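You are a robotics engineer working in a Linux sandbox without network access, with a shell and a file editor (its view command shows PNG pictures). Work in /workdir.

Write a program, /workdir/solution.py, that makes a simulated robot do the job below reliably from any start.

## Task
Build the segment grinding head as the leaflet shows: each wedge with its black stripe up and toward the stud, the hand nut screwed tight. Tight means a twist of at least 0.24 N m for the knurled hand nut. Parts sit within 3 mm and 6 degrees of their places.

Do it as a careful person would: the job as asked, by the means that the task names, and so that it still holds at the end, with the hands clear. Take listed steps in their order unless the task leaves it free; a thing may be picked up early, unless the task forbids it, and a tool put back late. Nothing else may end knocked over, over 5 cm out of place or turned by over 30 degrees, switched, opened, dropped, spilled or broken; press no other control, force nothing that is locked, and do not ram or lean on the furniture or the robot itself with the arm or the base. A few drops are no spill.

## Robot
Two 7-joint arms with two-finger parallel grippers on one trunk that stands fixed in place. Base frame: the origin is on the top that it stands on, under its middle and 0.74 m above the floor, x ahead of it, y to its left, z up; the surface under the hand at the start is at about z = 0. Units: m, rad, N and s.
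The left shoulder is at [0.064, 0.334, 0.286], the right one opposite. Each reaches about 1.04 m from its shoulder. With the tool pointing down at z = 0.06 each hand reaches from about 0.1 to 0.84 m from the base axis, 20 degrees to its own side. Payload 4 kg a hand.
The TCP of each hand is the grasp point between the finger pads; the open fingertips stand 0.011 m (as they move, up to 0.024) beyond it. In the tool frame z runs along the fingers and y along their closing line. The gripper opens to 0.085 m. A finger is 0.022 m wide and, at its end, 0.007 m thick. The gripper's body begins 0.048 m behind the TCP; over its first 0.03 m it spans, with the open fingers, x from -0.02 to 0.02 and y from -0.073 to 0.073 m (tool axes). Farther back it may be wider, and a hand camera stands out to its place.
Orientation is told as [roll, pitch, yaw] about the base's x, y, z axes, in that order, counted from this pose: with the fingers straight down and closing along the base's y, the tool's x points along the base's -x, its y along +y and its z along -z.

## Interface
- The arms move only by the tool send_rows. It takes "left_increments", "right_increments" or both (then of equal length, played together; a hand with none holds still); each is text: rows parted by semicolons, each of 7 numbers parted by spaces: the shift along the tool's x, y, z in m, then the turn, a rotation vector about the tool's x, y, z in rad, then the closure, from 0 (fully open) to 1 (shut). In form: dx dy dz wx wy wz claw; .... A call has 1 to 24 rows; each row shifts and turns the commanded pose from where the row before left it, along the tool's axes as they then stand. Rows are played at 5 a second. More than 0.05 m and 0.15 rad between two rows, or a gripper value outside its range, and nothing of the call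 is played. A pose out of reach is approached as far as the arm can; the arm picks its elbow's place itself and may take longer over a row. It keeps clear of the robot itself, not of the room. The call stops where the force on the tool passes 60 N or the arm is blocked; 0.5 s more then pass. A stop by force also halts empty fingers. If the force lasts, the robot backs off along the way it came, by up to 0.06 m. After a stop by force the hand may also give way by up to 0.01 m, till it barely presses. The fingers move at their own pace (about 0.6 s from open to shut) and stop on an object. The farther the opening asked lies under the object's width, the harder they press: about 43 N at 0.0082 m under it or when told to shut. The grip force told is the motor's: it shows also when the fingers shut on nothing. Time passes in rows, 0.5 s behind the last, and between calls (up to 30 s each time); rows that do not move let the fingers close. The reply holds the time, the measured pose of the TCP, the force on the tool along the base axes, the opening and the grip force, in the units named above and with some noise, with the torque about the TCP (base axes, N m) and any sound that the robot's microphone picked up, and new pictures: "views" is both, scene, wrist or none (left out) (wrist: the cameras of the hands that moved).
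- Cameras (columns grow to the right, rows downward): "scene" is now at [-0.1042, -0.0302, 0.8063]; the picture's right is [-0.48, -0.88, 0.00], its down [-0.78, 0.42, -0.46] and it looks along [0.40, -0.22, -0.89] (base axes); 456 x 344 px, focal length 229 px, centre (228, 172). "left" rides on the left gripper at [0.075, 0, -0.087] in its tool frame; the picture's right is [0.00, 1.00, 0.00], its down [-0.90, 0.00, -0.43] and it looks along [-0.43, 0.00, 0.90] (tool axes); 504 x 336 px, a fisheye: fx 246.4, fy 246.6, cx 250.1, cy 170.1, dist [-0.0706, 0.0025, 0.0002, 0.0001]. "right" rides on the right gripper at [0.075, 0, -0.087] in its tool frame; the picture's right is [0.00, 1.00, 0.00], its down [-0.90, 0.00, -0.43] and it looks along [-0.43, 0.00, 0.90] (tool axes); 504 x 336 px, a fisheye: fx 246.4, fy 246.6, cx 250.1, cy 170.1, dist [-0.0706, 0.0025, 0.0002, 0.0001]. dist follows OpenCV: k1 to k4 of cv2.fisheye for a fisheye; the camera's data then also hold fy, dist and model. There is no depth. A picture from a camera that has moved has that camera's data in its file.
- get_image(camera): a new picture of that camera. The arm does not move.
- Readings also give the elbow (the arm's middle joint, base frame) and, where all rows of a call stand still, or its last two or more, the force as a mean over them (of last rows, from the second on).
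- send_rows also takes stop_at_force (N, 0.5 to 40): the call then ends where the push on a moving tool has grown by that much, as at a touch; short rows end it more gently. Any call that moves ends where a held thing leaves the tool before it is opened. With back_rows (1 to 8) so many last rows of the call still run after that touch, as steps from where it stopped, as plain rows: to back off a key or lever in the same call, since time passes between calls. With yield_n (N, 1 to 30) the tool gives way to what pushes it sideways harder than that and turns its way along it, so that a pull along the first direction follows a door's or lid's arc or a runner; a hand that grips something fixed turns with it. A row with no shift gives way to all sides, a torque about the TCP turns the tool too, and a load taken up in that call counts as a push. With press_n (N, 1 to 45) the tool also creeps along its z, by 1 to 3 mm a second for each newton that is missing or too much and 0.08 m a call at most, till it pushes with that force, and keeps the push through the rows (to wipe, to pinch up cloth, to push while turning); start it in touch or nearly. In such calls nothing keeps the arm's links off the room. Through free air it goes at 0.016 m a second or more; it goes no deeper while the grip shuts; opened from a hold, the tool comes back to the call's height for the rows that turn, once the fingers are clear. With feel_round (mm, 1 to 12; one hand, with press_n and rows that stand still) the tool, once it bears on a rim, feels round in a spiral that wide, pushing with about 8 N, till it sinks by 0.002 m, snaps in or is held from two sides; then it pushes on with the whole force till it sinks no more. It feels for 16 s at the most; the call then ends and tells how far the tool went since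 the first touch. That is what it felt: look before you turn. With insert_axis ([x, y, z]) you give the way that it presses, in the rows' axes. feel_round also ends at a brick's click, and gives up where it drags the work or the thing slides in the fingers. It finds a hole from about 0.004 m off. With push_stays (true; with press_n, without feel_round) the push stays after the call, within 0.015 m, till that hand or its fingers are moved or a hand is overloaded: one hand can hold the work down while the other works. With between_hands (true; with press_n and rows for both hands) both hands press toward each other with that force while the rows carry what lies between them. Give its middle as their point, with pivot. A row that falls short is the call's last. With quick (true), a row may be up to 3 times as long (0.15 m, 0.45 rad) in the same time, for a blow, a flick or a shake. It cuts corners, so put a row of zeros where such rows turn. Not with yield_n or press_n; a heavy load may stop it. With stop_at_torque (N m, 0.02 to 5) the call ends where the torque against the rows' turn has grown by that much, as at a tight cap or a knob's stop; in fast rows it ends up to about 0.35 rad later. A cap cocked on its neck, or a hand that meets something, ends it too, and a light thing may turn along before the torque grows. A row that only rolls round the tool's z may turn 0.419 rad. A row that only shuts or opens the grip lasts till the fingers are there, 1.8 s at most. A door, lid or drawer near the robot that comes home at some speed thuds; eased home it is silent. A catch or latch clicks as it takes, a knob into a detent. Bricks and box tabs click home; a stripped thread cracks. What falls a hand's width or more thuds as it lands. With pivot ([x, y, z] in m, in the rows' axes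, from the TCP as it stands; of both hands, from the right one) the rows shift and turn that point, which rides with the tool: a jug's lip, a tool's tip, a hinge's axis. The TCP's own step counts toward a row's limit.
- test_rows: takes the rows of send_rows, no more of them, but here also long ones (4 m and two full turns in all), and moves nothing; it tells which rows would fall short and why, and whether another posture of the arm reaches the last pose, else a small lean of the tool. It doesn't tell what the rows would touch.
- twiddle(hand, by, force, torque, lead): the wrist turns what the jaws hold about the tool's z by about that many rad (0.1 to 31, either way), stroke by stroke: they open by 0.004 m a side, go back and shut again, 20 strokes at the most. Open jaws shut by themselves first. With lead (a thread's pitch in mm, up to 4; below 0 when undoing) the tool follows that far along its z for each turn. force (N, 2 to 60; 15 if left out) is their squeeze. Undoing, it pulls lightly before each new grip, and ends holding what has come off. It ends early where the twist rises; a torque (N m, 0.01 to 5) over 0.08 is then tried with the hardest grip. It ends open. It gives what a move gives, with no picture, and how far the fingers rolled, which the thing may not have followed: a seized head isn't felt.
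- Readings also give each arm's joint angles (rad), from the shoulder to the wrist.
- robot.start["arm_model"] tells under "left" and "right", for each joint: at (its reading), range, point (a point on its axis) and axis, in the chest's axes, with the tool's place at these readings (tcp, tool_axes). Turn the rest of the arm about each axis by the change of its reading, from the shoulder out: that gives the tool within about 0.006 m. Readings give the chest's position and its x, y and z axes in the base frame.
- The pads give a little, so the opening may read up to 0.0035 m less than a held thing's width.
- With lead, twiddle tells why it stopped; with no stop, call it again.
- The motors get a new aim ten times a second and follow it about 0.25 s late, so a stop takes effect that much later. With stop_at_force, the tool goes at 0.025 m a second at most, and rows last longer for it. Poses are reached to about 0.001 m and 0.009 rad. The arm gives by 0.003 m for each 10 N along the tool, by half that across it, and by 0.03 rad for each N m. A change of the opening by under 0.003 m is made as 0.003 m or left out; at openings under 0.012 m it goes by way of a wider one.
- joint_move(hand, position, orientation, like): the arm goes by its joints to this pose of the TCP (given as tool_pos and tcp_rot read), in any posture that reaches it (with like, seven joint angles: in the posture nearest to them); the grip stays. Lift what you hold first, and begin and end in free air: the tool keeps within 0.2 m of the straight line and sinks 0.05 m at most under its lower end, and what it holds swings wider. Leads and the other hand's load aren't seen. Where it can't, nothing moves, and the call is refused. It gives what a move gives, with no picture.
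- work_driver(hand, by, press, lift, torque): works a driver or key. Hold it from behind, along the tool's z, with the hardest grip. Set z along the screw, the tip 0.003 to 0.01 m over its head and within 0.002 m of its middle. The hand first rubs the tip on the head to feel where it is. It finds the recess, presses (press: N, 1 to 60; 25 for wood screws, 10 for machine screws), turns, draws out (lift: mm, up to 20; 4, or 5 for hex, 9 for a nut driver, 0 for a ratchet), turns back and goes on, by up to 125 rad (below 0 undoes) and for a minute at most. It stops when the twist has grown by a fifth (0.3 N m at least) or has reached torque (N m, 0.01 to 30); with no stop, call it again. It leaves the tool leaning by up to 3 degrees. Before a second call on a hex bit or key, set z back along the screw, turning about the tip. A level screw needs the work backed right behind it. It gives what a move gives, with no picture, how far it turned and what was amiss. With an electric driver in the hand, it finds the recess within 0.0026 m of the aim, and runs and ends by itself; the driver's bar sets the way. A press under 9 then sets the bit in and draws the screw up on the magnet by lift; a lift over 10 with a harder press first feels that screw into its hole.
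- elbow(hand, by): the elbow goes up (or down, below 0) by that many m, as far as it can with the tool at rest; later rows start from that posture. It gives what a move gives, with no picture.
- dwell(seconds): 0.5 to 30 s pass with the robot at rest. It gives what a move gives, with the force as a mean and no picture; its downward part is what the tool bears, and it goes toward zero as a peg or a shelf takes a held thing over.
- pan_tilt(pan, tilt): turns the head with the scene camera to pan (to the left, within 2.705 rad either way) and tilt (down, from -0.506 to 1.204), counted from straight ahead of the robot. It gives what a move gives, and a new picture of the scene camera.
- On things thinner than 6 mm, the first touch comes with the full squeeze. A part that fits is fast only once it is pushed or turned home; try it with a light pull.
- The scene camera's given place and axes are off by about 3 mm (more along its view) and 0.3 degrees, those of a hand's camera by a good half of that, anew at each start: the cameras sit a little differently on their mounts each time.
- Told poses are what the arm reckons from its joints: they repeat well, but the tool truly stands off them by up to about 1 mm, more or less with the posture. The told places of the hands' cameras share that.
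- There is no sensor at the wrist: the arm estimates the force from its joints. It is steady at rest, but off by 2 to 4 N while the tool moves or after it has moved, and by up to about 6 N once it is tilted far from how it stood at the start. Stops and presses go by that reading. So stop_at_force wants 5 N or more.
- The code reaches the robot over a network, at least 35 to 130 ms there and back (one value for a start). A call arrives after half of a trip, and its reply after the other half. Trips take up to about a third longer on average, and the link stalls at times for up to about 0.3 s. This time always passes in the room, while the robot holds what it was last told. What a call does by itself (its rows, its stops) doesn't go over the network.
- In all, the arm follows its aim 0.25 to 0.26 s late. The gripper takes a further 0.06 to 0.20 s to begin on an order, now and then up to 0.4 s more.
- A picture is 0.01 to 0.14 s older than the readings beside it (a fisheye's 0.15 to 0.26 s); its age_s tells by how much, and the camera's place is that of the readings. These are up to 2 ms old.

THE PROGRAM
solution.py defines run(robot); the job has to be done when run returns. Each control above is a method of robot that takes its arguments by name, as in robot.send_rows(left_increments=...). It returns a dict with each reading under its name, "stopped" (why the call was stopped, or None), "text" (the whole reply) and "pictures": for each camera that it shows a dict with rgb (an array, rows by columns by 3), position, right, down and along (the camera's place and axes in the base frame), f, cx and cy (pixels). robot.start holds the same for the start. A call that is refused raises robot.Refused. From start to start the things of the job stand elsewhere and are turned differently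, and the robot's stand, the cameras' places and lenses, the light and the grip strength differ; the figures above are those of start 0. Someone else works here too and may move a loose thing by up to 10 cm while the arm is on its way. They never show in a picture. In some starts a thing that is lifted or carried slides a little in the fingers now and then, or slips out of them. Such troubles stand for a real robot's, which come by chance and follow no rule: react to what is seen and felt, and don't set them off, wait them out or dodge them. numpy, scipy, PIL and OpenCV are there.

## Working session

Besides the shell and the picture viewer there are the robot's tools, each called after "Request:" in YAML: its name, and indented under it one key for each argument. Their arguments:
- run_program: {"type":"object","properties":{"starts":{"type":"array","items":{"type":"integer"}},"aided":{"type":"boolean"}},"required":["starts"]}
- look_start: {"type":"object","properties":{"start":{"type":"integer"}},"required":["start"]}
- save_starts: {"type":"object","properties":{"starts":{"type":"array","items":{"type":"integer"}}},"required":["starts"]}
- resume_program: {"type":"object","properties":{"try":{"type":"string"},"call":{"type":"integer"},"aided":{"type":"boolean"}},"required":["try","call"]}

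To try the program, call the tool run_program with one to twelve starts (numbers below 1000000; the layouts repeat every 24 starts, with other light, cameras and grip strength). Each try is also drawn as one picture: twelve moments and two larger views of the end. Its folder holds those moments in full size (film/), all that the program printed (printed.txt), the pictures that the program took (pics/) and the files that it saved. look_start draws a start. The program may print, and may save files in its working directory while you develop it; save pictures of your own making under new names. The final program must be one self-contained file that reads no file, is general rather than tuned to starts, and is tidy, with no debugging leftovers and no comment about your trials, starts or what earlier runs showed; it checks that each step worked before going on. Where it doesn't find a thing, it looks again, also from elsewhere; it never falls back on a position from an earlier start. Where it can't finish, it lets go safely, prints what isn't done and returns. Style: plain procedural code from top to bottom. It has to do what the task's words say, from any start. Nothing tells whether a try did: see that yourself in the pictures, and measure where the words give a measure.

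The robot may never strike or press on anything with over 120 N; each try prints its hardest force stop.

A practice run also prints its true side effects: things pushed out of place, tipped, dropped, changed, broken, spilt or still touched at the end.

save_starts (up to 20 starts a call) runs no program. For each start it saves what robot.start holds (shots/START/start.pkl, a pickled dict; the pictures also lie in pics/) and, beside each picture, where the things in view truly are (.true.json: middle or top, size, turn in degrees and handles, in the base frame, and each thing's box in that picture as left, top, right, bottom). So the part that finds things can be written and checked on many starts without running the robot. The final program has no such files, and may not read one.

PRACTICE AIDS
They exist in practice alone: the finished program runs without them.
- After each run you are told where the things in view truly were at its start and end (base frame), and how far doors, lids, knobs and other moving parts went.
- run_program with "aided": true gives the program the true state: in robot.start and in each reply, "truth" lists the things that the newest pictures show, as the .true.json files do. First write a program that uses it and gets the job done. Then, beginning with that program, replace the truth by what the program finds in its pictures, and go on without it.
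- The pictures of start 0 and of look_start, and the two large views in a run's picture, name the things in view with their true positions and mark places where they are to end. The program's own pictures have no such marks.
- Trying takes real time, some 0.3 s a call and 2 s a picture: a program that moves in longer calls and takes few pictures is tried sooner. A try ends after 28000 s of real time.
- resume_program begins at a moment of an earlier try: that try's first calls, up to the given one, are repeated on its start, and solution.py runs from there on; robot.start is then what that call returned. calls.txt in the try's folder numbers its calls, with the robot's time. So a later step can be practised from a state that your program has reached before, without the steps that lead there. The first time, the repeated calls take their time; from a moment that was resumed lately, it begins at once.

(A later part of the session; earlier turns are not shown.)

```bash
cd /workdir; cat src/e_find.py
```

```text
# ---------------------------------------------------------------- finding the parts

def range_image(view, solids):
    camera = camera_pose(view)
    rays = CAMERAS[view["camera"]]["rays"][1::3, 1::3] @ camera[:3, :3].T
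    ranges = cv2.resize(free_range(camera[:3, 3], rays, solids), view["clear"].shape[::-1], interpolation=cv2.INTER_NEAREST)
    return cv2.erode(ranges, np.ones((3, 3)))


def clues_for(kind, views, leave_out=()):
    """Per view and pixel: how surely it shows a new thing of this kind, whether it tells anything, and the free range."""
    colour, clues = KINDS[kind]["colour"], []
    alike = [part for part in WORLD["parts"] if part["pose"] is not None and KINDS[part["kind"]]["colour"] == colour]
    solids = head_solids() + part_solids([*leave_out, *alike])
    for view in views:
        ranges = range_image(view, solids + [box(pose([0, 0, -0.51]), [4, 4, 1])])
        if "backdrop" not in view:
            view["backdrop"] = range_image(view, backdrop_solids() + trunk_solids() + view["arms"])
        tells = (view["clear"] & (ranges < view["backdrop"])).astype(np.uint8)
        for part in alike:
            if not any(part is p for p in leave_out):
                paint(tells, project(view, carry(part["pose"], KINDS[part["kind"]]["corners"] * 1.04)), 0)
        shows = cv2.GaussianBlur(view["colours"][colour].astype(np.float32), (0, 0), 0.8)
        clues.append((view, np.dstack([shows * tells, tells, ranges]).astype(np.float32)))
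    return clues


def votes(clues, points):
    """In how many views each point shows the colour, and in how many it could."""
    counts = np.zeros(points.shape[:-1] + (2,))
    for view, clue in clues:
        values = sample(clue, project(view, points))
        counts += values[..., :2] * (norm(points - camera_pose(view)[:3, 3]) < values[..., 2] + 0.002)[..., None]
    return counts[..., 0], counts[..., 1]


def filling(kind, clues, poses):
    """How well things at these poses stay within the coloured pixels (0 to 1)."""
    skin = KINDS[kind]["skin"]
    hits, chances = votes(clues, carry(poses, skin * (1 - 0.003 / KINDS[kind]["size"])))
    return ((hits + 0.25) / (chances + 0.4)).mean(-1)


def lowest(kind, poses):
    return carry(poses, KINDS[kind]["corners"])[..., 2].min(-1)


def guess_poses(kind, clues, seed):
    """Poses of a thing round a seed point that fill the colour well: one for each way to rest, and some leaning ones."""
    random, rests, reach = np.random.default_rng(0), KINDS[kind]["rests"], KINDS[kind]["size"].max() / 2
    leans = np.arange(len(rests) + 2 * (KINDS[kind]["colour"] != "wood")) >= len(rests)
    count = (len(leans), 360)
    R = np.concatenate([np.repeat(rests[:, None], count[1], 1), spin(random.normal(0, 2, (leans.sum(), count[1], 3)))])
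    poses = pose(seed + random.uniform(-0.8, 0.8, count + (3,)) * reach, turn(2, random.uniform(0, 2 * np.pi, count)) @ R)
    poses[:, ::2, 2, 3] -= lowest(kind, poses[:, ::2])
    for scale in (0.3, 0.2, 0.14, 0.09, 0.06, 0.035, 0.02, 0):
        poses[..., 2, 3] -= np.minimum(lowest(kind, poses), 0)
        scores = filling(kind, clues, poses)
        best = np.take_along_axis(poses, np.argsort(-scores)[:, :8, None, None], 1)
        noise = random.normal(0, scale, (len(leans), 128, 6)) * (np.arange(128) >= 8)[:, None]
        noise[~leans, :, 3:5] = 0
        poses = np.tile(best, (1, 16, 1, 1))
        poses = pose(poses[..., :3, 3] + noise[..., :3] * reach * [0.7, 0.7, 0.35], spin(1.5 * noise[..., 3:]) @ poses[..., :3, :3])
    scores, kept = scores.max(1), []
    for i in np.argsort(-scores - 0.02 * ~leans):
        skin = carry(poses[i, 0], KINDS[kind]["skin"])
        unlike = all(np.min([distance(solid, skin) for solid in solids_of(kind, T)], 0).max() > 0.003 for T in kept)
        if unlike and scores[i] > max(scores.max() - 0.08, 0.5):
            kept.append(poses[i, 0])
    return kept


def rested(kind, T):
    """The pose T, set level and down on the table where it nearly is so, and the spreads that then remain."""
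    downs = KINDS[kind]["rests"][:, 2] @ T[:3, :3].T
    if kind in ROUND:
        flat = T[:3, 2] * UP @ UP * T[:3, 2] - UP
        downs = np.array([T[:3, 2] * np.sign(T[2, 2]), -flat / (norm(flat) + 1e-9)])
    up = downs[np.abs(downs[:, 2]).argmax() if kind == "segment" else downs[:, 2].argmax()]
    if abs(up[2]) < np.cos(0.12):
        return T, np.array([0.004, 0.004, 0.004, 0.2, 0.2, 0.2])
    T = pose(T[:3, 3], spin(-lean_of(up * np.sign(up[2]))) @ T[:3, :3])
    if lowest(kind, T) > 0.004:
        return T, np.array([0.004, 0.004, 0.004, 0.004, 0.004, 0.2])
    return shifted(T, -lowest(kind, T) * UP), np.array([0.004, 0.004, 1e-4, 0.001, 0.001, 0.2])


def stripe_contrast(views, T, solids):
    """How much darker than the rest of a wedge's top its stripe's place looks (-1 to 1); 0 if it isn't seen."""
    points = carry(T, grid([-0.0048, 0.0035], [-0.009, -0.003, 0.003, 0.009], [0.02]))
    contrasts = [0.0]
    for view in views:
        sight = camera_pose(view)[:3, 3] - points[0]
        if sight @ T[:3, 2] > 0.3 * norm(sight):
            stripe, plain = np.log(sample(view["rgb"][..., 0], project(view, points)) + 4).reshape(2, 4)
            contrasts += list((plain - stripe)[unhidden(view, points, solids + view["arms"]).reshape(2, 4).all(0)])
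    return np.clip(2 * np.mean(contrasts), -1, 1)


def own_solids(kind, T):
    """What of a stepped part can hide its own edges."""
    return [(place, half - [0, 0, 0.001], radius - 0.001) for place, half, radius in solids_of(kind, T) if kind in ("disc", "nut")]


def fit_thing(kind, views, T, prior, reaches, solids):
    T, met = fit_shape(views, KINDS[kind]["edges"], T, prior, reaches, solids + own_solids(kind, T))
    return T, met * (0.8 + 0.2 * stripe_contrast(views, T, solids) if kind == "wedge" else 1)


def settle(kind, views, T, solids):
    """Fits a thing's edges, starting at T and at its twins. Gives the best pose and how well it fits."""
    starts = [rested(kind, T @ pose(R=twin)) for twin in KINDS[kind]["twins"]]
    fits = [fit_thing(kind, views, start, near(start, spread), [3, 2], solids) for start, spread in starts]
    start, spread = rested(kind, max(fits, key=lambda fit: fit[1])[0])
    T, met = fit_thing(kind, views, start, near(start, spread), [2, 1.5, 1.5], solids)
    return T, met * (0.93 if spread[3] > 0.1 else 1)


def refuted(point):
    """Whether a close look has shown that there is no part at this point."""
    return any(norm(point - mirage) < 0.008 for mirage in WORLD["mirages"])


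def best_clues(clues, point, count):
    """The clues of the nearest views that show a point."""
    costs = [norm(camera_pose(view)[:3, 3] - point) + 1 - votes([(view, clue)], point + block([0.02] * 3))[1].mean() for view, clue in clues]
    return [clues[i] for i in np.argsort(costs)[:count] if costs[i] < 1.3]


def identify(kind, clues, seed):
    """The pose of the thing at a seed point, and how credible it is."""
    clues = best_clues(clues, seed, 6)
    views, solids = [view for view, _ in clues], trunk_solids() + bench_solids() + part_solids()
    massive = trunk_solids() + backdrop_solids() + part_solids() + [cylinder(WORLD["bench"], HEAD_RADIUS, 2 * POCKET_FLOOR)]
    best = (None, 0.0)
    for guess in guess_poses(kind, clues, seed) if len(clues) > 1 else []:
        T, met = settle(kind, views, guess, solids)
        score = met * filling(kind, clues, T)
        if score > best[1] and not refuted(T[:3, 3]) and clearance(carry(T, KINDS[kind]["skin"] * 0.5), 0.0, massive) > -0.009:
            best = (T, score)
    return best


def spot(kind, views, low, high):
    """Gives poses to the missing things of a kind that the views show between two corners on the bench."""
    if kind == "pin":
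        return spot_pins(views, low, high)
    cell = 0.005 if KINDS[kind]["size"].min() < 0.02 and KINDS[kind]["size"].max() < 0.05 else 0.008
    axes = [np.arange(a, b, cell) for a, b in zip(low, high)] + [np.arange(0.006, 0.095, 0.01)]
    points = carry(WORLD["bench"], grid(*axes)).reshape(*map(len, axes), 3)
    likely = np.ones(points.shape[:-1])
    blur = np.sort(KINDS[kind]["size"])[1] / 4 / cell
    for part in missing(kind):
        clues, open_cells = clues_for(kind, views), likely > 0.45
        hits, chances = votes(clues, points[open_cells])
        likely[open_cells], likely[~open_cells] = hits / (chances + 0.8), 0
        merit, found = ndimage.gaussian_filter(likely * (likely > 0.45), [blur, blur, 0.4]), []
        while len(found) < 8 and merit.max() > 0.15 and not any(score > 0.55 for _, score in found):
            seed = points[np.unravel_index(merit.argmax(), merit.shape)]
            merit[norm(points - seed) < 0.012 + KINDS[kind]["size"].max() / 3] = 0
            found.append(identify(kind, clues, seed))
        T, score = max(found + [(None, 0.0)], key=lambda fit: fit[1])
        if score < 0.3:
            return
        part.update(pose=T, sure=score > 0.4 and abs(lowest(kind, T)) < 1e-4 and rested(kind, T)[1][3] < 0.1, examined=False)


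def edge_field(views, frame, half, height, solids):
    """The edges on a level plane that the views agree on, per millimetre, as complex numbers of twice their angle."""
    x, y = (np.arange(-round(h / 0.001), round(h / 0.001) + 1) * 0.001 for h in half)
    coarse = carry(frame, grid(x[::4], y[::4], [height]))
    total, weight = np.zeros((len(x), len(y)), np.complex64), 0
    for view in views:
        seen = unhidden(view, coarse, solids + view["arms"]) * np.clip(0.38 / norm(coarse - camera_pose(view)[:3, 3]), 0, 1) ** 4
        if seen.max() > 0.3:
            seen = cv2.resize(seen.reshape(len(x[::4]), -1), (len(y), len(x)))
            log = top_map(view, np.log(view["rgb"] + 20), frame, half, 0.001, height)
            slope = cv2.Sobel(log, cv2.CV_32F, 0, 1) + 1j * cv2.Sobel(log, cv2.CV_32F, 1, 0)
            total += seen * (slope ** 2).mean(-1) / ((np.abs(slope) ** 2).mean(-1) + 0.15 ** 2)
            weight = weight + seen
    return total / np.maximum(weight, 2.5)


def outline_match(field, sides):
    """How well each place of an edge field shows all the sides (points, normal) of an outline."""
    (rows, columns), padded, score = field.shape, np.pad(field, 25), 1
    for points, normal in sides:
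        across = (padded * complex(normal[0], -normal[1]) ** 2).real
        met = sum(across[i:i + rows, j:j + columns] for i, j in np.round(points[:, :2] / 0.001).astype(int) + 25)
        score = score * np.clip(met / len(points), 0.05, 1)
    return score ** (1 / len(sides))


def guess_pins(views, low, high, solids):
    """Pins mirror what is round them. Standing ones are told by their round end, lying ones by their outline."""
    frame, half = WORLD["bench"] @ pose([*(np.add(low, high) / 2), 0]), np.subtract(high, low) / 2
    arc = grid([0.0046], [-0.001, 0, 0.001], [0])
    standing = [(np.eye(3), [(arc @ R.T, R[:, 0]) for R in turn(2, np.arange(8) * np.pi / 4)])]
    bar = [(grid(np.linspace(-0.02, 0.02, 15), [side * 0.005], [0]), 1) for side in (1, -1)]
    bar += [(grid([side * 0.0222], np.linspace(-0.003, 0.003, 5), [0]), 0) for side in (1, -1)]
    lying = [(R @ turn(1, np.pi / 2), [(points @ R.T, R[:, axis]) for points, axis in bar]) for R in turn(2, np.arange(36) * np.pi / 36)]
    guesses = []
    for ground, holes in ((0, []), (0.018, [0.006]), (HEAD_TOP, [PIN_TOP - 0.045, POCKET_FLOOR])):
        for middle, height, ways in [(ground + 0.005, 0, lying)] + [(foot + 0.0225, 0.0225, standing) for foot in [ground, *holes]]:
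            field = edge_field(views, frame, half, middle + height, solids)
            scores = np.array([outline_match(field, sides) for _, sides in ways])
            best = scores.max(0)
            for cell in np.argwhere((best == ndimage.maximum_filter(best, 15)) & (best > 0.25)):
                T = frame @ pose([*((cell - np.array(best.shape) // 2) * 0.001), middle], ways[scores[:, cell[0], cell[1]].argmax()][0])
                drop = free_range(T[:3, 3] * [1, 1, 0] + UP, -UP[None], solids)[0]
                if abs(1 - min(drop, 1) - ground) < 0.004:
                    guesses.append((best[tuple(cell)], T))
    return sorted(guesses, key=lambda guess: -guess[0])


def find_pins(views, low, high):
    """The poses of pins between two corners on the bench, and how credible each is; the best first."""
    solids, found = trunk_solids() + bench_solids() + part_solids(), []
    for score, T in guess_pins(views, low, high, solids)[:40]:
        some = sorted(views, key=lambda view: difference(view["told"], T)[0])[:6]
        points = carry(T, grid([0], [0], [0.0225] if T[2, 2] > 0.9 else np.linspace(-0.018, 0.018, 7)))
        grey = np.concatenate([sample(view["colours"]["grey"], project(view, points))[unhidden(view, points, solids)] for view in some])
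        if grey.sum() > 0.6 * len(grey) and not refuted(T[:3, 3]):
            T, met = fit_thing("pin", some, T, near(T, [0.002, 0.002, 3e-4, 0.01, 0.01, 0.1]), [2, 1.5, 1.5], solids)
            found.append((T, score * met))
    return sorted(found, key=lambda fit: -fit[1])


def spot_pins(views, low, high):
    for T, score in find_pins(views, low, high) if missing("pin") else []:
        if missing("pin") and score > 0.15 and clearance(carry(T, KINDS["pin"]["skin"]), 0.0, solids_for(loose("pin"))) > 0:
            missing("pin")[0].update(pose=T, sure=score > 0.35, examined=False)


def survey(rows=(-0.17, 0.11), columns=(-0.36, -0.18, 0.0, 0.2, 0.4)):
    """Pictures the bench from above."""
    points = carry(WORLD["bench"], [[x, y, 0.02] for k, y in enumerate(columns) for x in rows[::1 - 2 * (k % 2)]])
    views = []
    for point in points[::-1] if LINK["busy"] == "left" else points:
        for hand in hands_for(point):
            view = look_at(hand, point, [0.33, 0.38, 0.44], limit=4)
            if view is not None:
                views.append(view)
                break
    return views


def look_round(point, ranges, count=3, leave_out=()):
    """Pictures of a point from several sides."""
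    views = []
    for hand in hands_for(point):
        for R in turn(2, polar(hand, pose(point))[0] + np.pi / 2 + 2 * np.pi * np.arange(count) / count):
            view = look_at(hand, point, ranges, R @ [np.sin(0.4), 0, -np.cos(0.4)], leave_out=leave_out, limit=4.5)
            if view is not None and all(difference(view["told"], known["told"])[0] > 0.03 for known in views):
                views.append(view)
        if len(views) > 1:
            break
    return views


# ---------------------------------------------------------------- keeping track of the parts

COUNTS = {"wedge rack": 1, "segment rack": 1, "disc": 1, "segment": 6, "wedge": 6, "sleeve": 1, "nut": 1, "pin": 2}


def parts_of(kind):
    return [part for part in WORLD["parts"] if part["kind"] == kind]


def missing(kind):
    return [part for part in parts_of(kind) if part["pose"] is None]


def loose(kind):
    return [part for part in parts_of(kind) if part["pose"] is not None and part["place"] is None]


def bench_point(point):
    return carry(inverse(WORLD["bench"]), point[None])[0, :2]


def spot_all(views):
    for kind in list(COUNTS)[:-1]:
        spot(kind, views, [-0.34, 0.1 if kind == "segment rack" else -0.48], [0.3, -0.1 if kind == "wedge rack" else 0.48])
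    for rack in loose("wedge rack"):
        middle = bench_point(rack["pose"][:3, 3])
        spot("pin", views, middle - [0.15, 0.09], middle + [0.15, 0.09])


def take_stock():
    """Finds the racks and all parts. The pins are first looked for on the wedges' rack."""
    WORLD["parts"] = [{"kind": kind, "pose": None, "place": None, "last": None, "sure": True, "examined": False, "tried": []}
                      for kind, count in COUNTS.items() for _ in range(count)]
    views = WORLD.pop("views") + survey()
    spot_all(views)
    if any(missing(kind) for kind in COUNTS):
        spot_all(views + survey((-0.27, -0.05, 0.16), (-0.42, -0.27, -0.09, 0.1, 0.3)))
    WORLD["floor"] = 0


def search(kind, everywhere):
    """Looks for the missing parts of a kind round where they were last, and then, if asked, everywhere."""
    views = []
    for part in missing(kind):
        if part["pose"] is None and part["last"] is not None:
            point, part["last"] = part["last"], None
            views += look_round(point + 0.02 * UP, [0.26, 0.31, 0.38])
            spot(kind, views, bench_point(point) - 0.2, bench_point(point) + 0.2)
    for plan in ((), ((-0.32, -0.07, 0.18), (-0.55, -0.3, -0.09, 0.1, 0.3, 0.5))):
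        if everywhere and missing(kind):
            views += survey(*plan)
            spot(kind, views, [-0.55, -0.75], [0.4, 0.7])


def examine(part):
    """Looks at a part closely from three sides and finds its pose anew."""
    kind, point = part["kind"], part["pose"][:3, 3]
    views = look_round(point, [0.17, 0.21, 0.26, 0.32], leave_out=[part])
    forget(part, point)
    if kind == "pin":
        T, score = [*find_pins(views, bench_point(point) - 0.04, bench_point(point) + 0.04), (None, 0)][0]
    else:
        T, score = identify(kind, clues_for(kind, views), point)
    if score > (0.19 if kind == "pin" else 0.25):
        part.update(pose=T, sure=True, examined=True)
    else:
        WORLD["mirages"].append(point)


def colour_share(view, kind, poses, solids=()):
    """For poses of a part: the share of its skin that the picture can show, and of that the share in its colour."""
    points = carry(poses, KINDS[kind]["skin"] * (1 - 0.004 / KINDS[kind]["size"]))
    seen = unhidden(view, points, solids)
    shows = sample(view["colours"][KINDS[kind]["colour"]], project(view, points))
    return seen.mean(-1), ((shows * seen).sum(-1) + 0.5) / (seen.sum(-1) + 1)


def review(view):
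    """Doubts the loose parts that a picture should show but doesn't."""
    for part in loose("wedge") + loose("segment") + loose("disc"):
        solids = trunk_solids() + bench_solids() + part_solids([part]) + view["arms"]
        seen, coloured = colour_share(view, part["kind"], part["pose"], solids)
        if seen > 0.8 and coloured < 0.2 and difference(part["pose"], view["told"])[0] < 0.3:
            forget(part, part["pose"][:3, 3])


def confirm(part, view):
    """Refits a loose part in a close picture. Tells whether it lies where it was thought to."""
    kind, solids = part["kind"], trunk_solids() + bench_solids() + part_solids([part])
    start, spread = rested(kind, part["pose"])
    T, met = fit_thing(kind, [view], start, near(start, np.minimum(spread, [0.002, 0.002, 1e-4, 0.01, 0.01, 0.05])), [3, 2, 1.5], solids)
    if kind != "pin":
        met *= colour_share(view, kind, T, solids)[1]
    off, turned = difference(T, start)
    if met < (0.12 if part["examined"] else 0.25) or off > 0.004 or turned > 0.15:
        return False
    if kind == "wedge" and stripe_contrast([view], T, solids) < -0.1:
        return False
    part["pose"] = T
    return True
```

```bash
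cd /workdir; cat src/f_plan.py
```

```text
# ---------------------------------------------------------------- planning a grasp

def pinches_of(kind):
    """The ways to pinch a part: closing line, width, points that the pads may cover (midway between them), cost."""
    X, Y = np.eye(3)[:2]
    if kind in ROUND:
        wide, low, high = {"pin": (0.01, -0.022, 0.022), "sleeve": (0.028, -0.0065, 0.0065),
                           "disc": (2 * BOSS, PLATE - 0.013, 0.013), "nut": (0.036, -0.004, 0.01)}[kind]
        pinches = [(axis, wide, grid([0], [0], np.linspace(low, high, 45)), 0) for axis in turn(2, np.arange(12) * np.pi / 12)[:, 0]]
        if kind in ("sleeve", "nut"):
            pinches.append((UP, KINDS[kind]["size"][2], np.vstack([ring(radius, 0) for radius in (0.007, 0.009, 0.011)]), 1))
        return pinches
    x, y, z = (np.linspace(-half, half, int(half / 0.0008)) for half in KINDS[kind]["size"] / 2)
    if kind == "segment":
        return [(X, 0.018, grid([0], y, z), 0.6), (Y, 0.05, grid(x, [0], z), 0)]
    side = grid(x, [0], z)
    side = side[side[:, 0] > (0.02 - side[:, 2]) * np.tan(WEDGE_SLOPE) - WEDGE_HALF]
    slant = turn(1, -WEDGE_SLOPE / 2)
    return [(Y, 0.03, side, 0), (UP, 0.04, grid(x[x > -0.003], y, [0]), 1),
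            (slant[:, 0], 0.0135, grid([0.0012], y, z) @ slant.T, 3)]


def grasps_of(kind):
    """Tool poses in the part's frame, with the width between the pads and a cost that tells how weak the hold is."""
    grasps = []
    for axis, wide, patch, cost in pinches_of(kind):
        first = np.cross(axis, UP) if abs(axis[2]) < 0.9 else np.array([1.0, 0, 0])
        for along in spin(axis * np.arange(24)[:, None] * np.pi / 12) @ (first / norm(first)):
            across, depth = np.cross(axis, along), patch @ along
            for bite in (0.0035, 0.0065, 0.009, 0.011, 0.0145, 0.018, 0.025):
                reached = patch[depth < depth.min() + bite]
                middle = reached.mean(0) @ across
                covered = reached[np.abs(reached @ across - middle) < 0.011]
                weak = cost + 0.005 / bite + 0.002 / (norm(covered.std(0)) + 1e-4) + 10 * abs(middle)
                if weak < cost + 2.2 and bite < np.ptp(depth) + 0.012:
                    p = (patch[0] @ axis) * axis + middle * across + (depth.min() + bite - tip_length(wide)) * along
                    grasps += [(pose(p, np.stack([s * across, s * axis, along], 1)), wide, weak) for s in (1, -1)]
    return [np.array(column) for column in zip(*grasps)]


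def jaw_balls(wide):
    """The hand round a part of this width: a little open, and shut."""
    ajar = hand_balls(wide + SLACK) + [0, 0, tip_length(wide) - tip_length(wide + SLACK), 0]
    return ajar, hand_balls(wide)


def nearby(solids, point, reach):
    return [solid for solid in solids if distance(solid, point) < reach]


def appraise(hand, tools, widths, way, solids, own=(), least=0.0014):
    """The cost of coming to each tool pose from a way off (inf if it can't be done), and the posture to start in."""
    costs, postures = np.full(len(tools), np.inf), np.zeros((len(tools), 7))
    steps = shifted(tools[:, None], way[..., None, :] * np.array([1, 0.5, 0, 0.12, 0.27, 0.75])[:, None])
    gaps = np.zeros(len(tools))
    for wide in np.unique(widths):
        some, (ajar, shut) = widths == wide, jaw_balls(wide)
        gaps[some] = np.minimum(hand_gap(tools[some], shut, solids), hand_gap(tools[some], ajar, [*solids, *own]))
        some &= gaps > least
        bulky = ajar + [0, 0, 0, 0.002] * (ajar[:, 3:] > 0.005)
        gaps[some] = np.minimum(gaps[some], hand_gap(steps[some], bulky, [*solids, *own]).min(-1))
    free = gaps > least
    if free.any():
        postures[free], strain = posture_for(hand, steps[free, :3], solids)
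        tilt = np.arccos(np.clip(-tools[free, 2, 2], -1, 1))
        costs[free] = strain + 1.5 * tilt + 100 * np.clip(0.004 - gaps[free], 0, 1)
    return costs, postures


def approach_way(tools):
    """The way back from a grasp: upward, but square to the closing line."""
    way = UP - tools[..., :3, 1] * tools[..., 2:3, 1]
    return 0.07 * way / norm(way)[..., None]


def pick_options(hand, part, leave_out=()):
    """The grasps by which a hand can take a part: (grasp, width, cost, posture), the best first."""
    grasps, widths, costs = GRASPS[part["kind"]]
    tools = part["pose"] @ grasps
    some = np.flatnonzero((tools[:, 2, 2] < -0.3) & (np.abs(tools[:, 2, 1]) < 0.5))
    solids = nearby(obstacles(hand, [part, *leave_out]), part["pose"][:3, 3], 0.6)
    strain, postures = appraise(hand, tools[some], widths[some], approach_way(tools[some]), solids, solids_of(part["kind"], part["pose"]))
    total = costs[some] + strain + 4 * np.abs(tools[some, 2, 1]) + 0.05 * effort(hand, tools[some], postures)
    order = np.argsort(total)[:np.isfinite(total).sum()]
    return grasps[some[order]], widths[some[order]], total[order], postures[order]


def lift_for(kind, seats):
    """The way up from a seat till the part is above everything on the bench."""
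    return np.maximum(0.125 - lowest(kind, seats), 0.03)[..., None] * UP


def best_pairing(hand, part, grasps, widths, costs, seats, seat_costs):
    """Of all pairs of a grasp and a seat the cheapest that can be done: cost, grasp's index, seat, posture above it."""
    upright = -(seats[None, :, 2, :3] * grasps[:, None, :3, 2]).sum(-1)
    bounds = costs[:, None] + seat_costs + 1.5 * np.arccos(np.clip(upright, -1, 1))
    bounds[(upright < 0.3) | (np.abs((seats[None, :, 2, :3] * grasps[:, None, :3, 1]).sum(-1)) > 0.3)] = np.inf
    order = np.argsort(bounds, None)[:np.isfinite(bounds).sum()]
    solids, best = obstacles(hand, [part]), (np.inf, None, None, None)
    least = -0.001 if ARMS[hand]["part"] is part else 0.0014
    for first in range(0, min(len(order), 18000), 300):
        i, j = np.unravel_index(order[first:first + 300], bounds.shape)
        if bounds[i[0], j[0]] > best[0] - 0.3:
            break
        tools = seats[j] @ grasps[i]
        strain, postures = appraise(hand, tools, widths[i], lift_for(part["kind"], seats[j]), solids, least=least)
        total = costs[i] + seat_costs[j] + strain + 0.05 * effort(hand, tools, postures)
        k = total.argmin()
        if total[k] < best[0]:
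            best = (total[k], i[k], seats[j[k]], postures[k])
    return best


SLACK = 0.009
GRASPS = {kind: grasps_of(kind) for kind in ("pin", "sleeve", "wedge", "disc", "segment", "nut")}
```

```bash
cd /workdir; cat src/g_job.py
```

```text
# ---------------------------------------------------------------- where parts can go

ORDER = ("pin", "sleeve", "wedge", "disc", "segment", "nut")
ENTRIES = {"pin": HEAD_TOP, "sleeve": STUD_TOP, "wedge": HEAD_TOP, "disc": STUD_TOP, "segment": HEAD_TOP, "nut": STUD_TOP}
TWIST = 0.42


def places_of(kind):
    """Where the parts of a kind belong, in the bench frame."""
    if kind == "pin":
        return pose([[0, y, PIN_TOP - 0.0225] for y in (-HOLE_PITCH, HOLE_PITCH)])
    if kind == "wedge":
        return pose(R=POCKETS) @ pose([WEDGE_PITCH, 0, WEDGE_TOP - 0.02])
    if kind == "segment":
        return pose(R=POCKETS) @ pose([(SLOT_OUTER + SLOT_MIDDLE) / 2, 0, POCKET_FLOOR + 0.0425])
    height = {"sleeve": HEAD_TOP + 0.0065, "disc": WEDGE_TOP + 0.013, "nut": WEDGE_TOP + 0.036}[kind]
    return pose([[0, 0, height]], POCKETS[0])


def symmetries_of(kind):
    """The turns that leave a part as it was."""
    steps = {"wedge": 1, "segment": 2, "disc": 2}.get(kind, 24)
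    flips = turn(0, np.array([0, np.pi] if kind in ("pin", "sleeve", "segment") else [0]))
    return pose(R=(turn(2, np.arange(steps) * 2 * np.pi / steps)[:, None] @ flips).reshape(-1, 3, 3))


def pedestal_range(points):
    """How far points lie from the pedestal of each working hand."""
    return np.array([norm(points[..., :2] - ARMS[hand]["shoulder"][:2]) for hand in WORLD["hands"]])


def head_seats(kind):
    """The poses that a part may have in a free place of the head, and their costs. Cramped places come first."""
    taken = [part["place"] for part in parts_of(kind)]
    seats = np.concatenate([T @ symmetries_of(kind) for k, T in enumerate(WORLD["bench"] @ places_of(kind)) if k not in taken])
    room = np.minimum(pedestal_range(seats[:, :3, 3]).min(0), 0.3)
    return seats, 12 * (room - room.min())


def table_seats(part):
    """Poses in which a part can be set down in a free spot, and their costs. Upright is best."""
    kind = part["kind"]
    points = carry(WORLD["bench"], grid(np.arange(-0.24, 0.13, 0.02), np.arange(-0.42, 0.43, 0.02), [0.01]))
    room = np.min([distance(solid, points) for solid in trunk_solids() + bench_solids() + part_solids([part])], 0)
    room -= KINDS[kind]["size"][:2].max() / 2
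    cramped = 40 * np.clip(0.07 - room, 0, 1) + 8 * np.clip(np.abs(pedestal_range(points) - 0.42) - 0.08, 0, 1).min(0)
    cramped = np.where(room > 0.02, cramped + norm(points - WORLD["bench"][:3, 3]), np.inf)
    spots = []
    while len(spots) < 7 and np.isfinite(cramped.min()):
        spots.append((points[cramped.argmin()], cramped.min()))
        cramped[norm(points - spots[-1][0]) < 0.1] = np.inf
    rests = KINDS[kind]["rests"][:None if kind in ("wedge", "nut") else 1]
    R = (turn(2, np.arange(8) * np.pi / 4)[:, None, None] @ rests[:, None] @ symmetries_of(kind)[:, :3, :3]).reshape(-1, 3, 3)
    R = R[np.unique(R.reshape(-1, 9).round(3) + 0.0, axis=0, return_index=True)[1]]
    askew = 4 * (1 - R[:, 2, 2]) if len(rests) > 1 else np.zeros(len(R))
    upon = pose(-lowest(kind, pose(R=R))[:, None] * UP, R)
    return (np.concatenate([shifted(upon, point * [1, 1, 0]) for point, _ in spots]),
            np.concatenate([askew + cost for _, cost in spots]))


def coaxial(grasps):
    """Which grasps hold the nut so that a roll of the tool screws it on."""
    return (grasps[..., 2, 2] < -np.cos(0.06)) & (norm(carry(inverse(grasps), np.zeros((1, 3)))[..., 0, :2]) < 0.002)


def plan_for(part, to_head, hands=None):
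    """The cheapest way to take a part to the head, or to a free spot on the table."""
    seats, seat_costs = head_seats(part["kind"]) if to_head else table_seats(part)
    best = {"cost": np.inf}
    for hand in hands_for(part["pose"][:3, 3], hands):
        options = pick_options(hand, part)
        if to_head and part["kind"] in ("nut", "wedge"):
            fit = coaxial(options[0]) if part["kind"] == "nut" else options[1] > 0.02
            options = [column[fit] for column in options]
        grasps, widths, costs, postures = options
        for tried in part["tried"]:
            costs = costs + 1.5 * (difference(part["pose"] @ grasps, tried)[1] < 0.5)
        cost, i, _, _ = best_pairing(hand, part, grasps, widths, costs, seats, seat_costs)
        cost += 0.7 * (hand != LINK["busy"]) + 5 * (not to_head)
        if cost < best["cost"]:
            best = {"cost": cost, "hand": hand, "part": part, "to_head": to_head,
                    "grasp": grasps[i], "wide": widths[i], "posture": postures[i]}
        if best["cost"] < 3:
            break
    return best


def choose(kind):
    """What to move next: a part to the head, else to a better spot, else a part that is in the way.

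    Parts that lie on the head go first, then those by a pedestal, which a fuller head would shut in.
    """
    def remote(part):
        return norm(part["pose"][:2, 3] - WORLD["bench"][:2, 3])

    parts = sorted(loose(kind), key=remote)
    astray = [part for part in parts if remote(part) < HEAD_RADIUS]
    cramped = [part for part in parts if pedestal_range(part["pose"][:3, 3]).min() < 0.14]
    for some, hands in ((astray, None), (cramped, None), (parts, None), (parts, HANDS)):
        best = {"cost": np.inf}
        for to_head, enough in ((True, 3.2), (False, 9))[hands is not None:]:
            for part in some:
                if best["cost"] > enough:
                    best = min(best, plan_for(part, to_head, hands), key=lambda plan: plan["cost"])
        if np.isfinite(best["cost"]):
            return best
    others = [part for name in ORDER if name != kind for part in loose(name)]
    gaps = [min([difference(part["pose"], stuck["pose"])[0] for stuck in parts], default=1) for part in others]
    for k in np.argsort(gaps)[:(np.array(gaps) < 0.17).sum()]:
        if not others[k]["sure"]:
            examine(others[k])
        plan = {"cost": np.inf} if others[k]["pose"] is None else plan_for(others[k], False)
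        if np.isfinite(plan["cost"]):
            return plan
    return None


# ---------------------------------------------------------------- handling a part

def raise_part(hand):
    """Lifts the held part above everything; on the head, where it could be caught, only with a light pull."""
    arm = ARMS[hand]
    T = tool(hand) @ arm["grip"]
    guard = {"stop_at_force": 25} if norm(bench_point(T[:3, 3])) < HEAD_RADIUS else {}
    move(hand, shifted(arm["aim"], lift_for(arm["part"]["kind"], T)), **guard)


def take(hand, part, grasp, wide, posture):
    """Picks a part up. Tells whether the hand holds it."""
    arm, T = ARMS[hand], part["pose"] @ grasp
    way = approach_way(T)
    arm["opening"] = wide + SLACK
    part["tried"].append(T)
    if not travel(hand, shifted(T, way), posture):
        return False
    view = snap(hand)
    review(view)
    if part["pose"] is None or not confirm(part, view):
        part.update(sure=False, tried=[])
        return False
    T = part["pose"] @ grasp
    move(hand, shifted(T, 0.8 * way))
    move(hand, T, stop_at_force=8)
    if 0.0008 < difference(tool(hand), T)[0] < 0.003 and LINK["now"]["stopped"] is None:
        steer(hand, T, stop_at_force=8)
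    if difference(tool(hand), T)[0] < 0.0035:
        set_opening(hand, 0)
        if abs(width(hand) - wide) < 0.0035:
            off = inverse(tool(hand)) @ T
            grip = pose(off[:3, 3] * [1, 0, 1], turn(1, np.arctan2(off[0, 2], off[2, 2]))) @ inverse(grasp)
            arm.update(part=part, grip=grip, wide=wide)
            part.update(pose=None, tried=[])
            raise_part(hand)
            return arm["part"] is not None
        set_opening(hand, wide + SLACK)
    move(hand, shifted(T, way))
    part["sure"] = False
    return False


def edge_merit(view, kind, edges, poses):
    """For each pose, how well a part's edges lie on changes of colour, with its own colour beside them (0 to 1)."""
    pixels = project(view, carry(poses, edges[:, :3]))
    along = project(view, carry(poses, edges[:, :3] + 1e-4 * edges[:, 3:6])) - pixels
    normals = along[..., ::-1] * [1, -1] / (norm(along)[..., None] + 1e-12)
    before, left, right, after = (sample(view["rgb"], pixels + k * normals) for k in (-2.4, -0.8, 0.8, 2.4))
    change = norm(right - left)
    sharp = np.clip(change / (np.maximum(norm(left - before), norm(after - right)) + 2) - 0.6, 0, 1)
    clear = sample(view["clear"], pixels)
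    return (clear * sharp * change / (change + 12)).sum(-1) / (clear.sum(-1) + 0.1 * len(edges))


def check_grip(hand, view):
    """Finds anew how the held part sits in the fingers. Tells whether it has slid.

    A part slides mostly along its weight and turns about the pads. Edges along the closing line show that best.
    """
    arm, held = ARMS[hand], view["tool"]
    kind, T = arm["part"]["kind"], held @ arm["grip"]
    if kind != "disc":
        view = {**view, "clear": np.ones_like(view["clear"])}
    pad = held @ pose([0, 0, tip_length(arm["wide"]) - 0.006], turn(1, np.arctan2(-held[2, 0], -held[2, 2])))
    hanging = inverse(pad) @ T
    edges = shown_edges(view, KINDS[kind]["edges"], T, own_solids(kind, T))
    edges = edges[np.abs(edges[:, 3:6] @ arm["grip"][1, :3]) > 0.6]
    edges = edges[::len(edges) // 40 + 1]

    def merit_of(slides):
        poses = pad @ pose(slides[:, :3], turn(1, slides[:, 3])) @ hanging
        coloured = colour_share(view, kind, poses)[1] if kind in ("wedge", "segment", "disc") else 1
        odd = norm(slides / [0.0015, 1, 0.007, 0.06])
        return edge_merit(view, kind, edges, poses) * coloured - 0.03 * odd * (1 + odd / 2), poses

    fine = grid(*[[-1, -0.5, 0, 0.5, 1]] * 3)[:, [0, 0, 1, 2]] * [0.0005, 0, 0.0005, 0.008]
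    slides = grid([-0.001, 0, 0.001], [0], np.arange(-0.005, 0.0121, 0.0007), np.arange(-12, 13) * 0.012)
    merit = merit_of(slides)[0]
    merit, poses = merit_of(np.concatenate([fine] + [slide + fine for slide in slides[np.argsort(-merit)[:12]]]))
    off, turned = difference(poses[merit.argmax()], T)
    slid = merit.max() > 1.15 * merit[:len(fine)].max() + 0.03 and (off > 0.0022 or turned > 0.035)
    if slid:
        arm["grip"] = inverse(held) @ poses[merit.argmax()]
    return slid


def bring(hand, seats, seat_costs):
    """Carries the held part to above the best of the seats. Gives that seat, or None."""
    arm = ARMS[hand]
    part = arm["part"]
    for _ in range(4):
        _, _, seat, posture = best_pairing(hand, part, inverse(arm["grip"])[None], np.array([arm["wide"]]), np.zeros(1), seats, seat_costs)
        if seat is None:
            return None
        arrived = travel(hand, shifted(seat @ inverse(arm["grip"]), lift_for(part["kind"], seat)), posture)
        view = snap(hand)
        if arm["part"] is None:
            return None
        if not check_grip(hand, view) and arrived:
            return seat
        if not arrived:
            off, turned = difference(seats, seat)
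            seat_costs = seat_costs + 2 * ((off < 0.01) & (turned < 0.6))
    return None


def let_go(hand):
    """Opens the fingers and draws the hand back. The part is taken to stay where it is."""
    arm = ARMS[hand]
    part, arm["part"] = arm["part"], None
    part.update(pose=tool(hand) @ arm["grip"], examined=False)
    set_opening(hand, max(arm["wide"] + SLACK, width(hand)))
    way = approach_way(arm["aim"])
    move(hand, shifted(arm["aim"], way * max(1, (0.14 - arm["aim"][2, 3]) / 0.07)))


def sink(hand, depth):
    """Lowers the held part by at most that much, till it bears on something."""
    aim = ARMS[hand]["aim"]
    depths = np.unique(np.minimum(np.r_[0.0015, 0.003, 0.0045, np.arange(0.008, depth + 0.004, 0.004)], depth))
    follow(hand, shifted(aim, -depths[:, None] * UP), stop_at_force=7)


def height_over(hand, seat):
    return (tool(hand) @ ARMS[hand]["grip"])[2, 3] - seat[2, 3]


def set_down(hand):
    """Stands the held part on a free spot of the table."""
    arm = ARMS[hand]
    part = arm["part"]
    seat = bring(hand, *table_seats(part))
    if seat is None:
        return
    for height in (0.04, 0.015):
        move(hand, shifted(seat @ inverse(arm["grip"]), height * UP))
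    view = snap(hand)
    if arm["part"] is not None and check_grip(hand, view):
        move(hand, shifted(seat @ inverse(arm["grip"]), 0.015 * UP), stop_at_force=8)
    if arm["part"] is not None:
        sink(hand, 0.019)
    if arm["part"] is not None:
        level = abs(height_over(hand, seat)) < 0.003
        let_go(hand)
        part.update(pose=rested(part["kind"], part["pose"])[0], sure=level)


def head_frame(hand, view):
    """The bench frame as it appears from where the hand now stands."""
    arm, bench = ARMS[hand], WORLD["bench"]
    solids = part_solids() + head_solids()[2:] + solids_of(arm["part"]["kind"], view["tool"] @ arm["grip"])
    T, met = fit_shape([view], HEAD_EDGES, bench, near(bench, [5e-4, 5e-4, 1.5e-4, 0.001, 0.001, 0.002]), [3, 2, 1.5, 1.5], solids)
    return T if met > 0.35 and difference(T, bench)[0] < 0.003 else bench


def feel_in(hand, width_mm, press=10):
    """Feels round for the opening under the held part, and pushes the part in."""
    rest(hand, 2, press_n=press, feel_round=width_mm, insert_axis=(-ARMS[hand]["aim"][2, :3]).tolist())


def insert(hand, seat):
    """Lowers the held part into its seat on the head. Tells whether it got there; the fingers stay shut."""
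    arm = ARMS[hand]
    kind, local = arm["part"]["kind"], inverse(WORLD["bench"]) @ seat
    entry = ENTRIES[kind] - lowest(kind, seat)
    hover = entry + (0.024 if kind == "segment" else 0.009)
    enough = {"nut": entry - 0.0005, "sleeve": 0.012, "wedge": 0.0028}.get(kind, 0.0075)
    shifts = {"wedge": pose([[-0.0012, 0, 0], [-0.0022, 0, 0]]), "disc": pose(R=turn(2, np.array([0.05, -0.05, 0.1, -0.1])))}
    bias = pose([-0.0005 * (kind == "wedge"), 0, 0])
    for attempt in range(3):
        move(hand, shifted(seat @ bias @ inverse(arm["grip"]), hover * UP))
        view = snap(hand)
        if arm["part"] is None:
            return False
        check_grip(hand, view)
        seat = head_frame(hand, view) @ local
        for height in (0.0055, 0.0035, 0.0015):
            if LINK["now"]["stopped"] is None:
                steer(hand, shifted(seat @ bias @ inverse(arm["grip"]), (entry + height) * UP), stop_at_force=7)
        if arm["part"] is not None:
            sink(hand, height_over(hand, seat) + 0.004)
        if arm["part"] is not None and height_over(hand, seat) > entry - 0.004 and (attempt or kind == "nut"):
            feel_in(hand, 3 + attempt // 2 * 2)
        for shift in shifts.get(kind, pose([[0, 0, 0]])):
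            height = height_over(hand, seat)
            if arm["part"] is not None and 0.0028 < height < entry - 0.004 and kind != "nut":
                move(hand, shifted(seat @ shift @ inverse(arm["grip"]), (height + 0.002) * UP), step=0.002)
                sink(hand, height + 0.006)
        if arm["part"] is None or height_over(hand, seat) < enough:
            return arm["part"] is not None
        move(hand, shifted(arm["aim"], (hover - height_over(hand, seat)) * UP), stop_at_force=25)
    return False


def screw(hand, by):
    """Turns the nut along its thread. Gives how far the fingers rolled, and why they stopped."""
    reply = LINK["robot"].twiddle(hand=hand, by=by, force=20, torque=TWIST, lead=1000 * THREAD_PITCH * np.sign(by))
    LINK["now"] = reply
    ARMS[hand].update(aim=tool(hand), opening=width(hand))
    return abs(reply["fingers rolled"]), reply["stopped"]


def tighten(hand, seat):
    """Screws the nut down till it is felt to be tight. If it binds early, it is unscrewed and held again."""
    arm = ARMS[hand]
    home, turned = (seat @ inverse(arm["grip"]))[2, 3], 0
    for _ in range(7):
        rolled, stopped = screw(hand, 12.5)
        turned += rolled
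        ahead = max(THREAD_LENGTH - THREAD_PITCH * turned / (2 * np.pi), 0)
        if stopped is not None:
            break
        steer(hand, shifted(arm["aim"], (home + ahead - 0.001 - arm["aim"][2, 3]) * UP), stop_at_force=8)
    if "torque" in (stopped or "") and ahead < 0.003:
        return True
    for _ in range(4):
        if stopped is not None and width(hand) > arm["wide"] + 0.003:
            screw(hand, -min(turned + 4, 31))
    set_opening(hand, 0)
    return False


def place_of(kind, T):
    """The number of the head's place in which a part at T sits, or None."""
    off, turned = difference(WORLD["bench"] @ places_of(kind)[:, None] @ symmetries_of(kind), T)
    near_enough = ((off < 0.0027) & (turned < (0.15 if kind in ("pin", "sleeve", "nut") else 0.08))).any(1)
    return int(near_enough.argmax()) if near_enough.any() else None


def deliver(hand):
    """Puts the held part into a free place of the head and lets it go."""
    arm = ARMS[hand]
    part = arm["part"]
    kind = part["kind"]
    seat = bring(hand, *head_seats(kind))
    if seat is None or kind == "nut" and not coaxial(inverse(arm["grip"])):
        return
    if insert(hand, seat) and (kind != "nut" or tighten(hand, seat)):
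        let_go(hand)
        part.update(pose=seat, place=place_of(kind, seat))
        WORLD["mirages"].clear()
    elif arm["part"] is not None:
        raise_part(hand)


def drop_gently(hand):
    """Lowers the held part where it is, as far as it goes, and lets it go."""
    part = ARMS[hand]["part"]
    sink(hand, lowest(part["kind"], tool(hand) @ ARMS[hand]["grip"]) + 0.003)
    if ARMS[hand]["part"] is not None:
        let_go(hand)
        part["sure"] = False


# ---------------------------------------------------------------- the job

def sits_right(part, views):
    kind, seat, solids = part["kind"], part["pose"], head_solids()[:2] + part_solids([part])
    T, met = fit_thing(kind, views, seat, near(seat, [0.002, 0.002, 0.002, 0.04, 0.04, 0.04]), [4, 3, 2, 1.5], solids)
    off, turned = difference(T, seat)
    return met > 0.22 and off < 0.003 and turned < 0.09 and (kind != "wedge" or stripe_contrast(views, T, solids) >= 0)


def inspect(kind):
    """Looks at the head from two sides, and closely at parts of this kind that don't seem to sit right."""
    views = look_round(WORLD["bench"][:3, 3] + 0.07 * UP, [0.2, 0.24, 0.3], 2)
    for part in [part for part in parts_of(kind) if not sits_right(part, views)]:
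        if not sits_right(part, look_round(part["pose"][:3, 3] + 0.01 * UP, [0.17, 0.21, 0.26, 0.32], leave_out=[part])):
            part.update(place=None, sure=False)


def fit_parts(kind):
    """Puts all parts of a kind into their places. Tells whether they are seen to sit there."""
    for _ in range(4 * COUNTS[kind] + 12):
        if not loose(kind) and not missing(kind):
            inspect(kind)
        for name in ORDER:
            search(name, everywhere=name == kind and not loose(kind))
        for part in loose(kind):
            if not part["sure"]:
                examine(part)
            if part["pose"] is not None and kind != "nut":
                part["place"] = place_of(kind, part["pose"])
        if not loose(kind):
            if all(part["last"] is None for part in missing(kind)):
                return not missing(kind)
            continue
        plan = choose(kind)
        if plan is None:
            return False
        hand = plan["hand"]
        take_turn(hand)
        if take(hand, plan["part"], plan["grasp"], plan["wide"], plan["posture"]):
            for way in (deliver, set_down, drop_gently)[not plan["to_head"]:]:
                if ARMS[hand]["part"] is not None:
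                    way(hand)
    return False


def wake(robot):
    for store in (LINK, ARMS, CAMERAS, WORLD):
        store.clear()
    LINK.update(robot=robot, now=robot.start, busy=None)
    WORLD.update(parts=[], views=[], mirages=[], floor=0.1)
    for hand in HANDS:
        read_arm(hand, robot.start)
    return [develop(camera, robot.start["pictures"][camera]) for camera in ("scene", *HANDS)]


def run(robot):
    steps = list(ORDER)
    try:
        if find_head(wake(robot)):
            take_stock()
            while steps and fit_parts(steps[0]):
                steps.pop(0)
    except robot.Refused as refusal:
        print("The robot refused a move:", refusal)
    for hand in HANDS:
        ARMS[hand]["aim"] = tool(hand)
        if ARMS[hand]["part"] is not None:
            drop_gently(hand)
    if LINK["busy"] is not None:
        park(LINK["busy"])
    print("Not done: fitting of " + ", ".join(steps) + "." if steps else "The grinding head is built and the nut is tight.")
```

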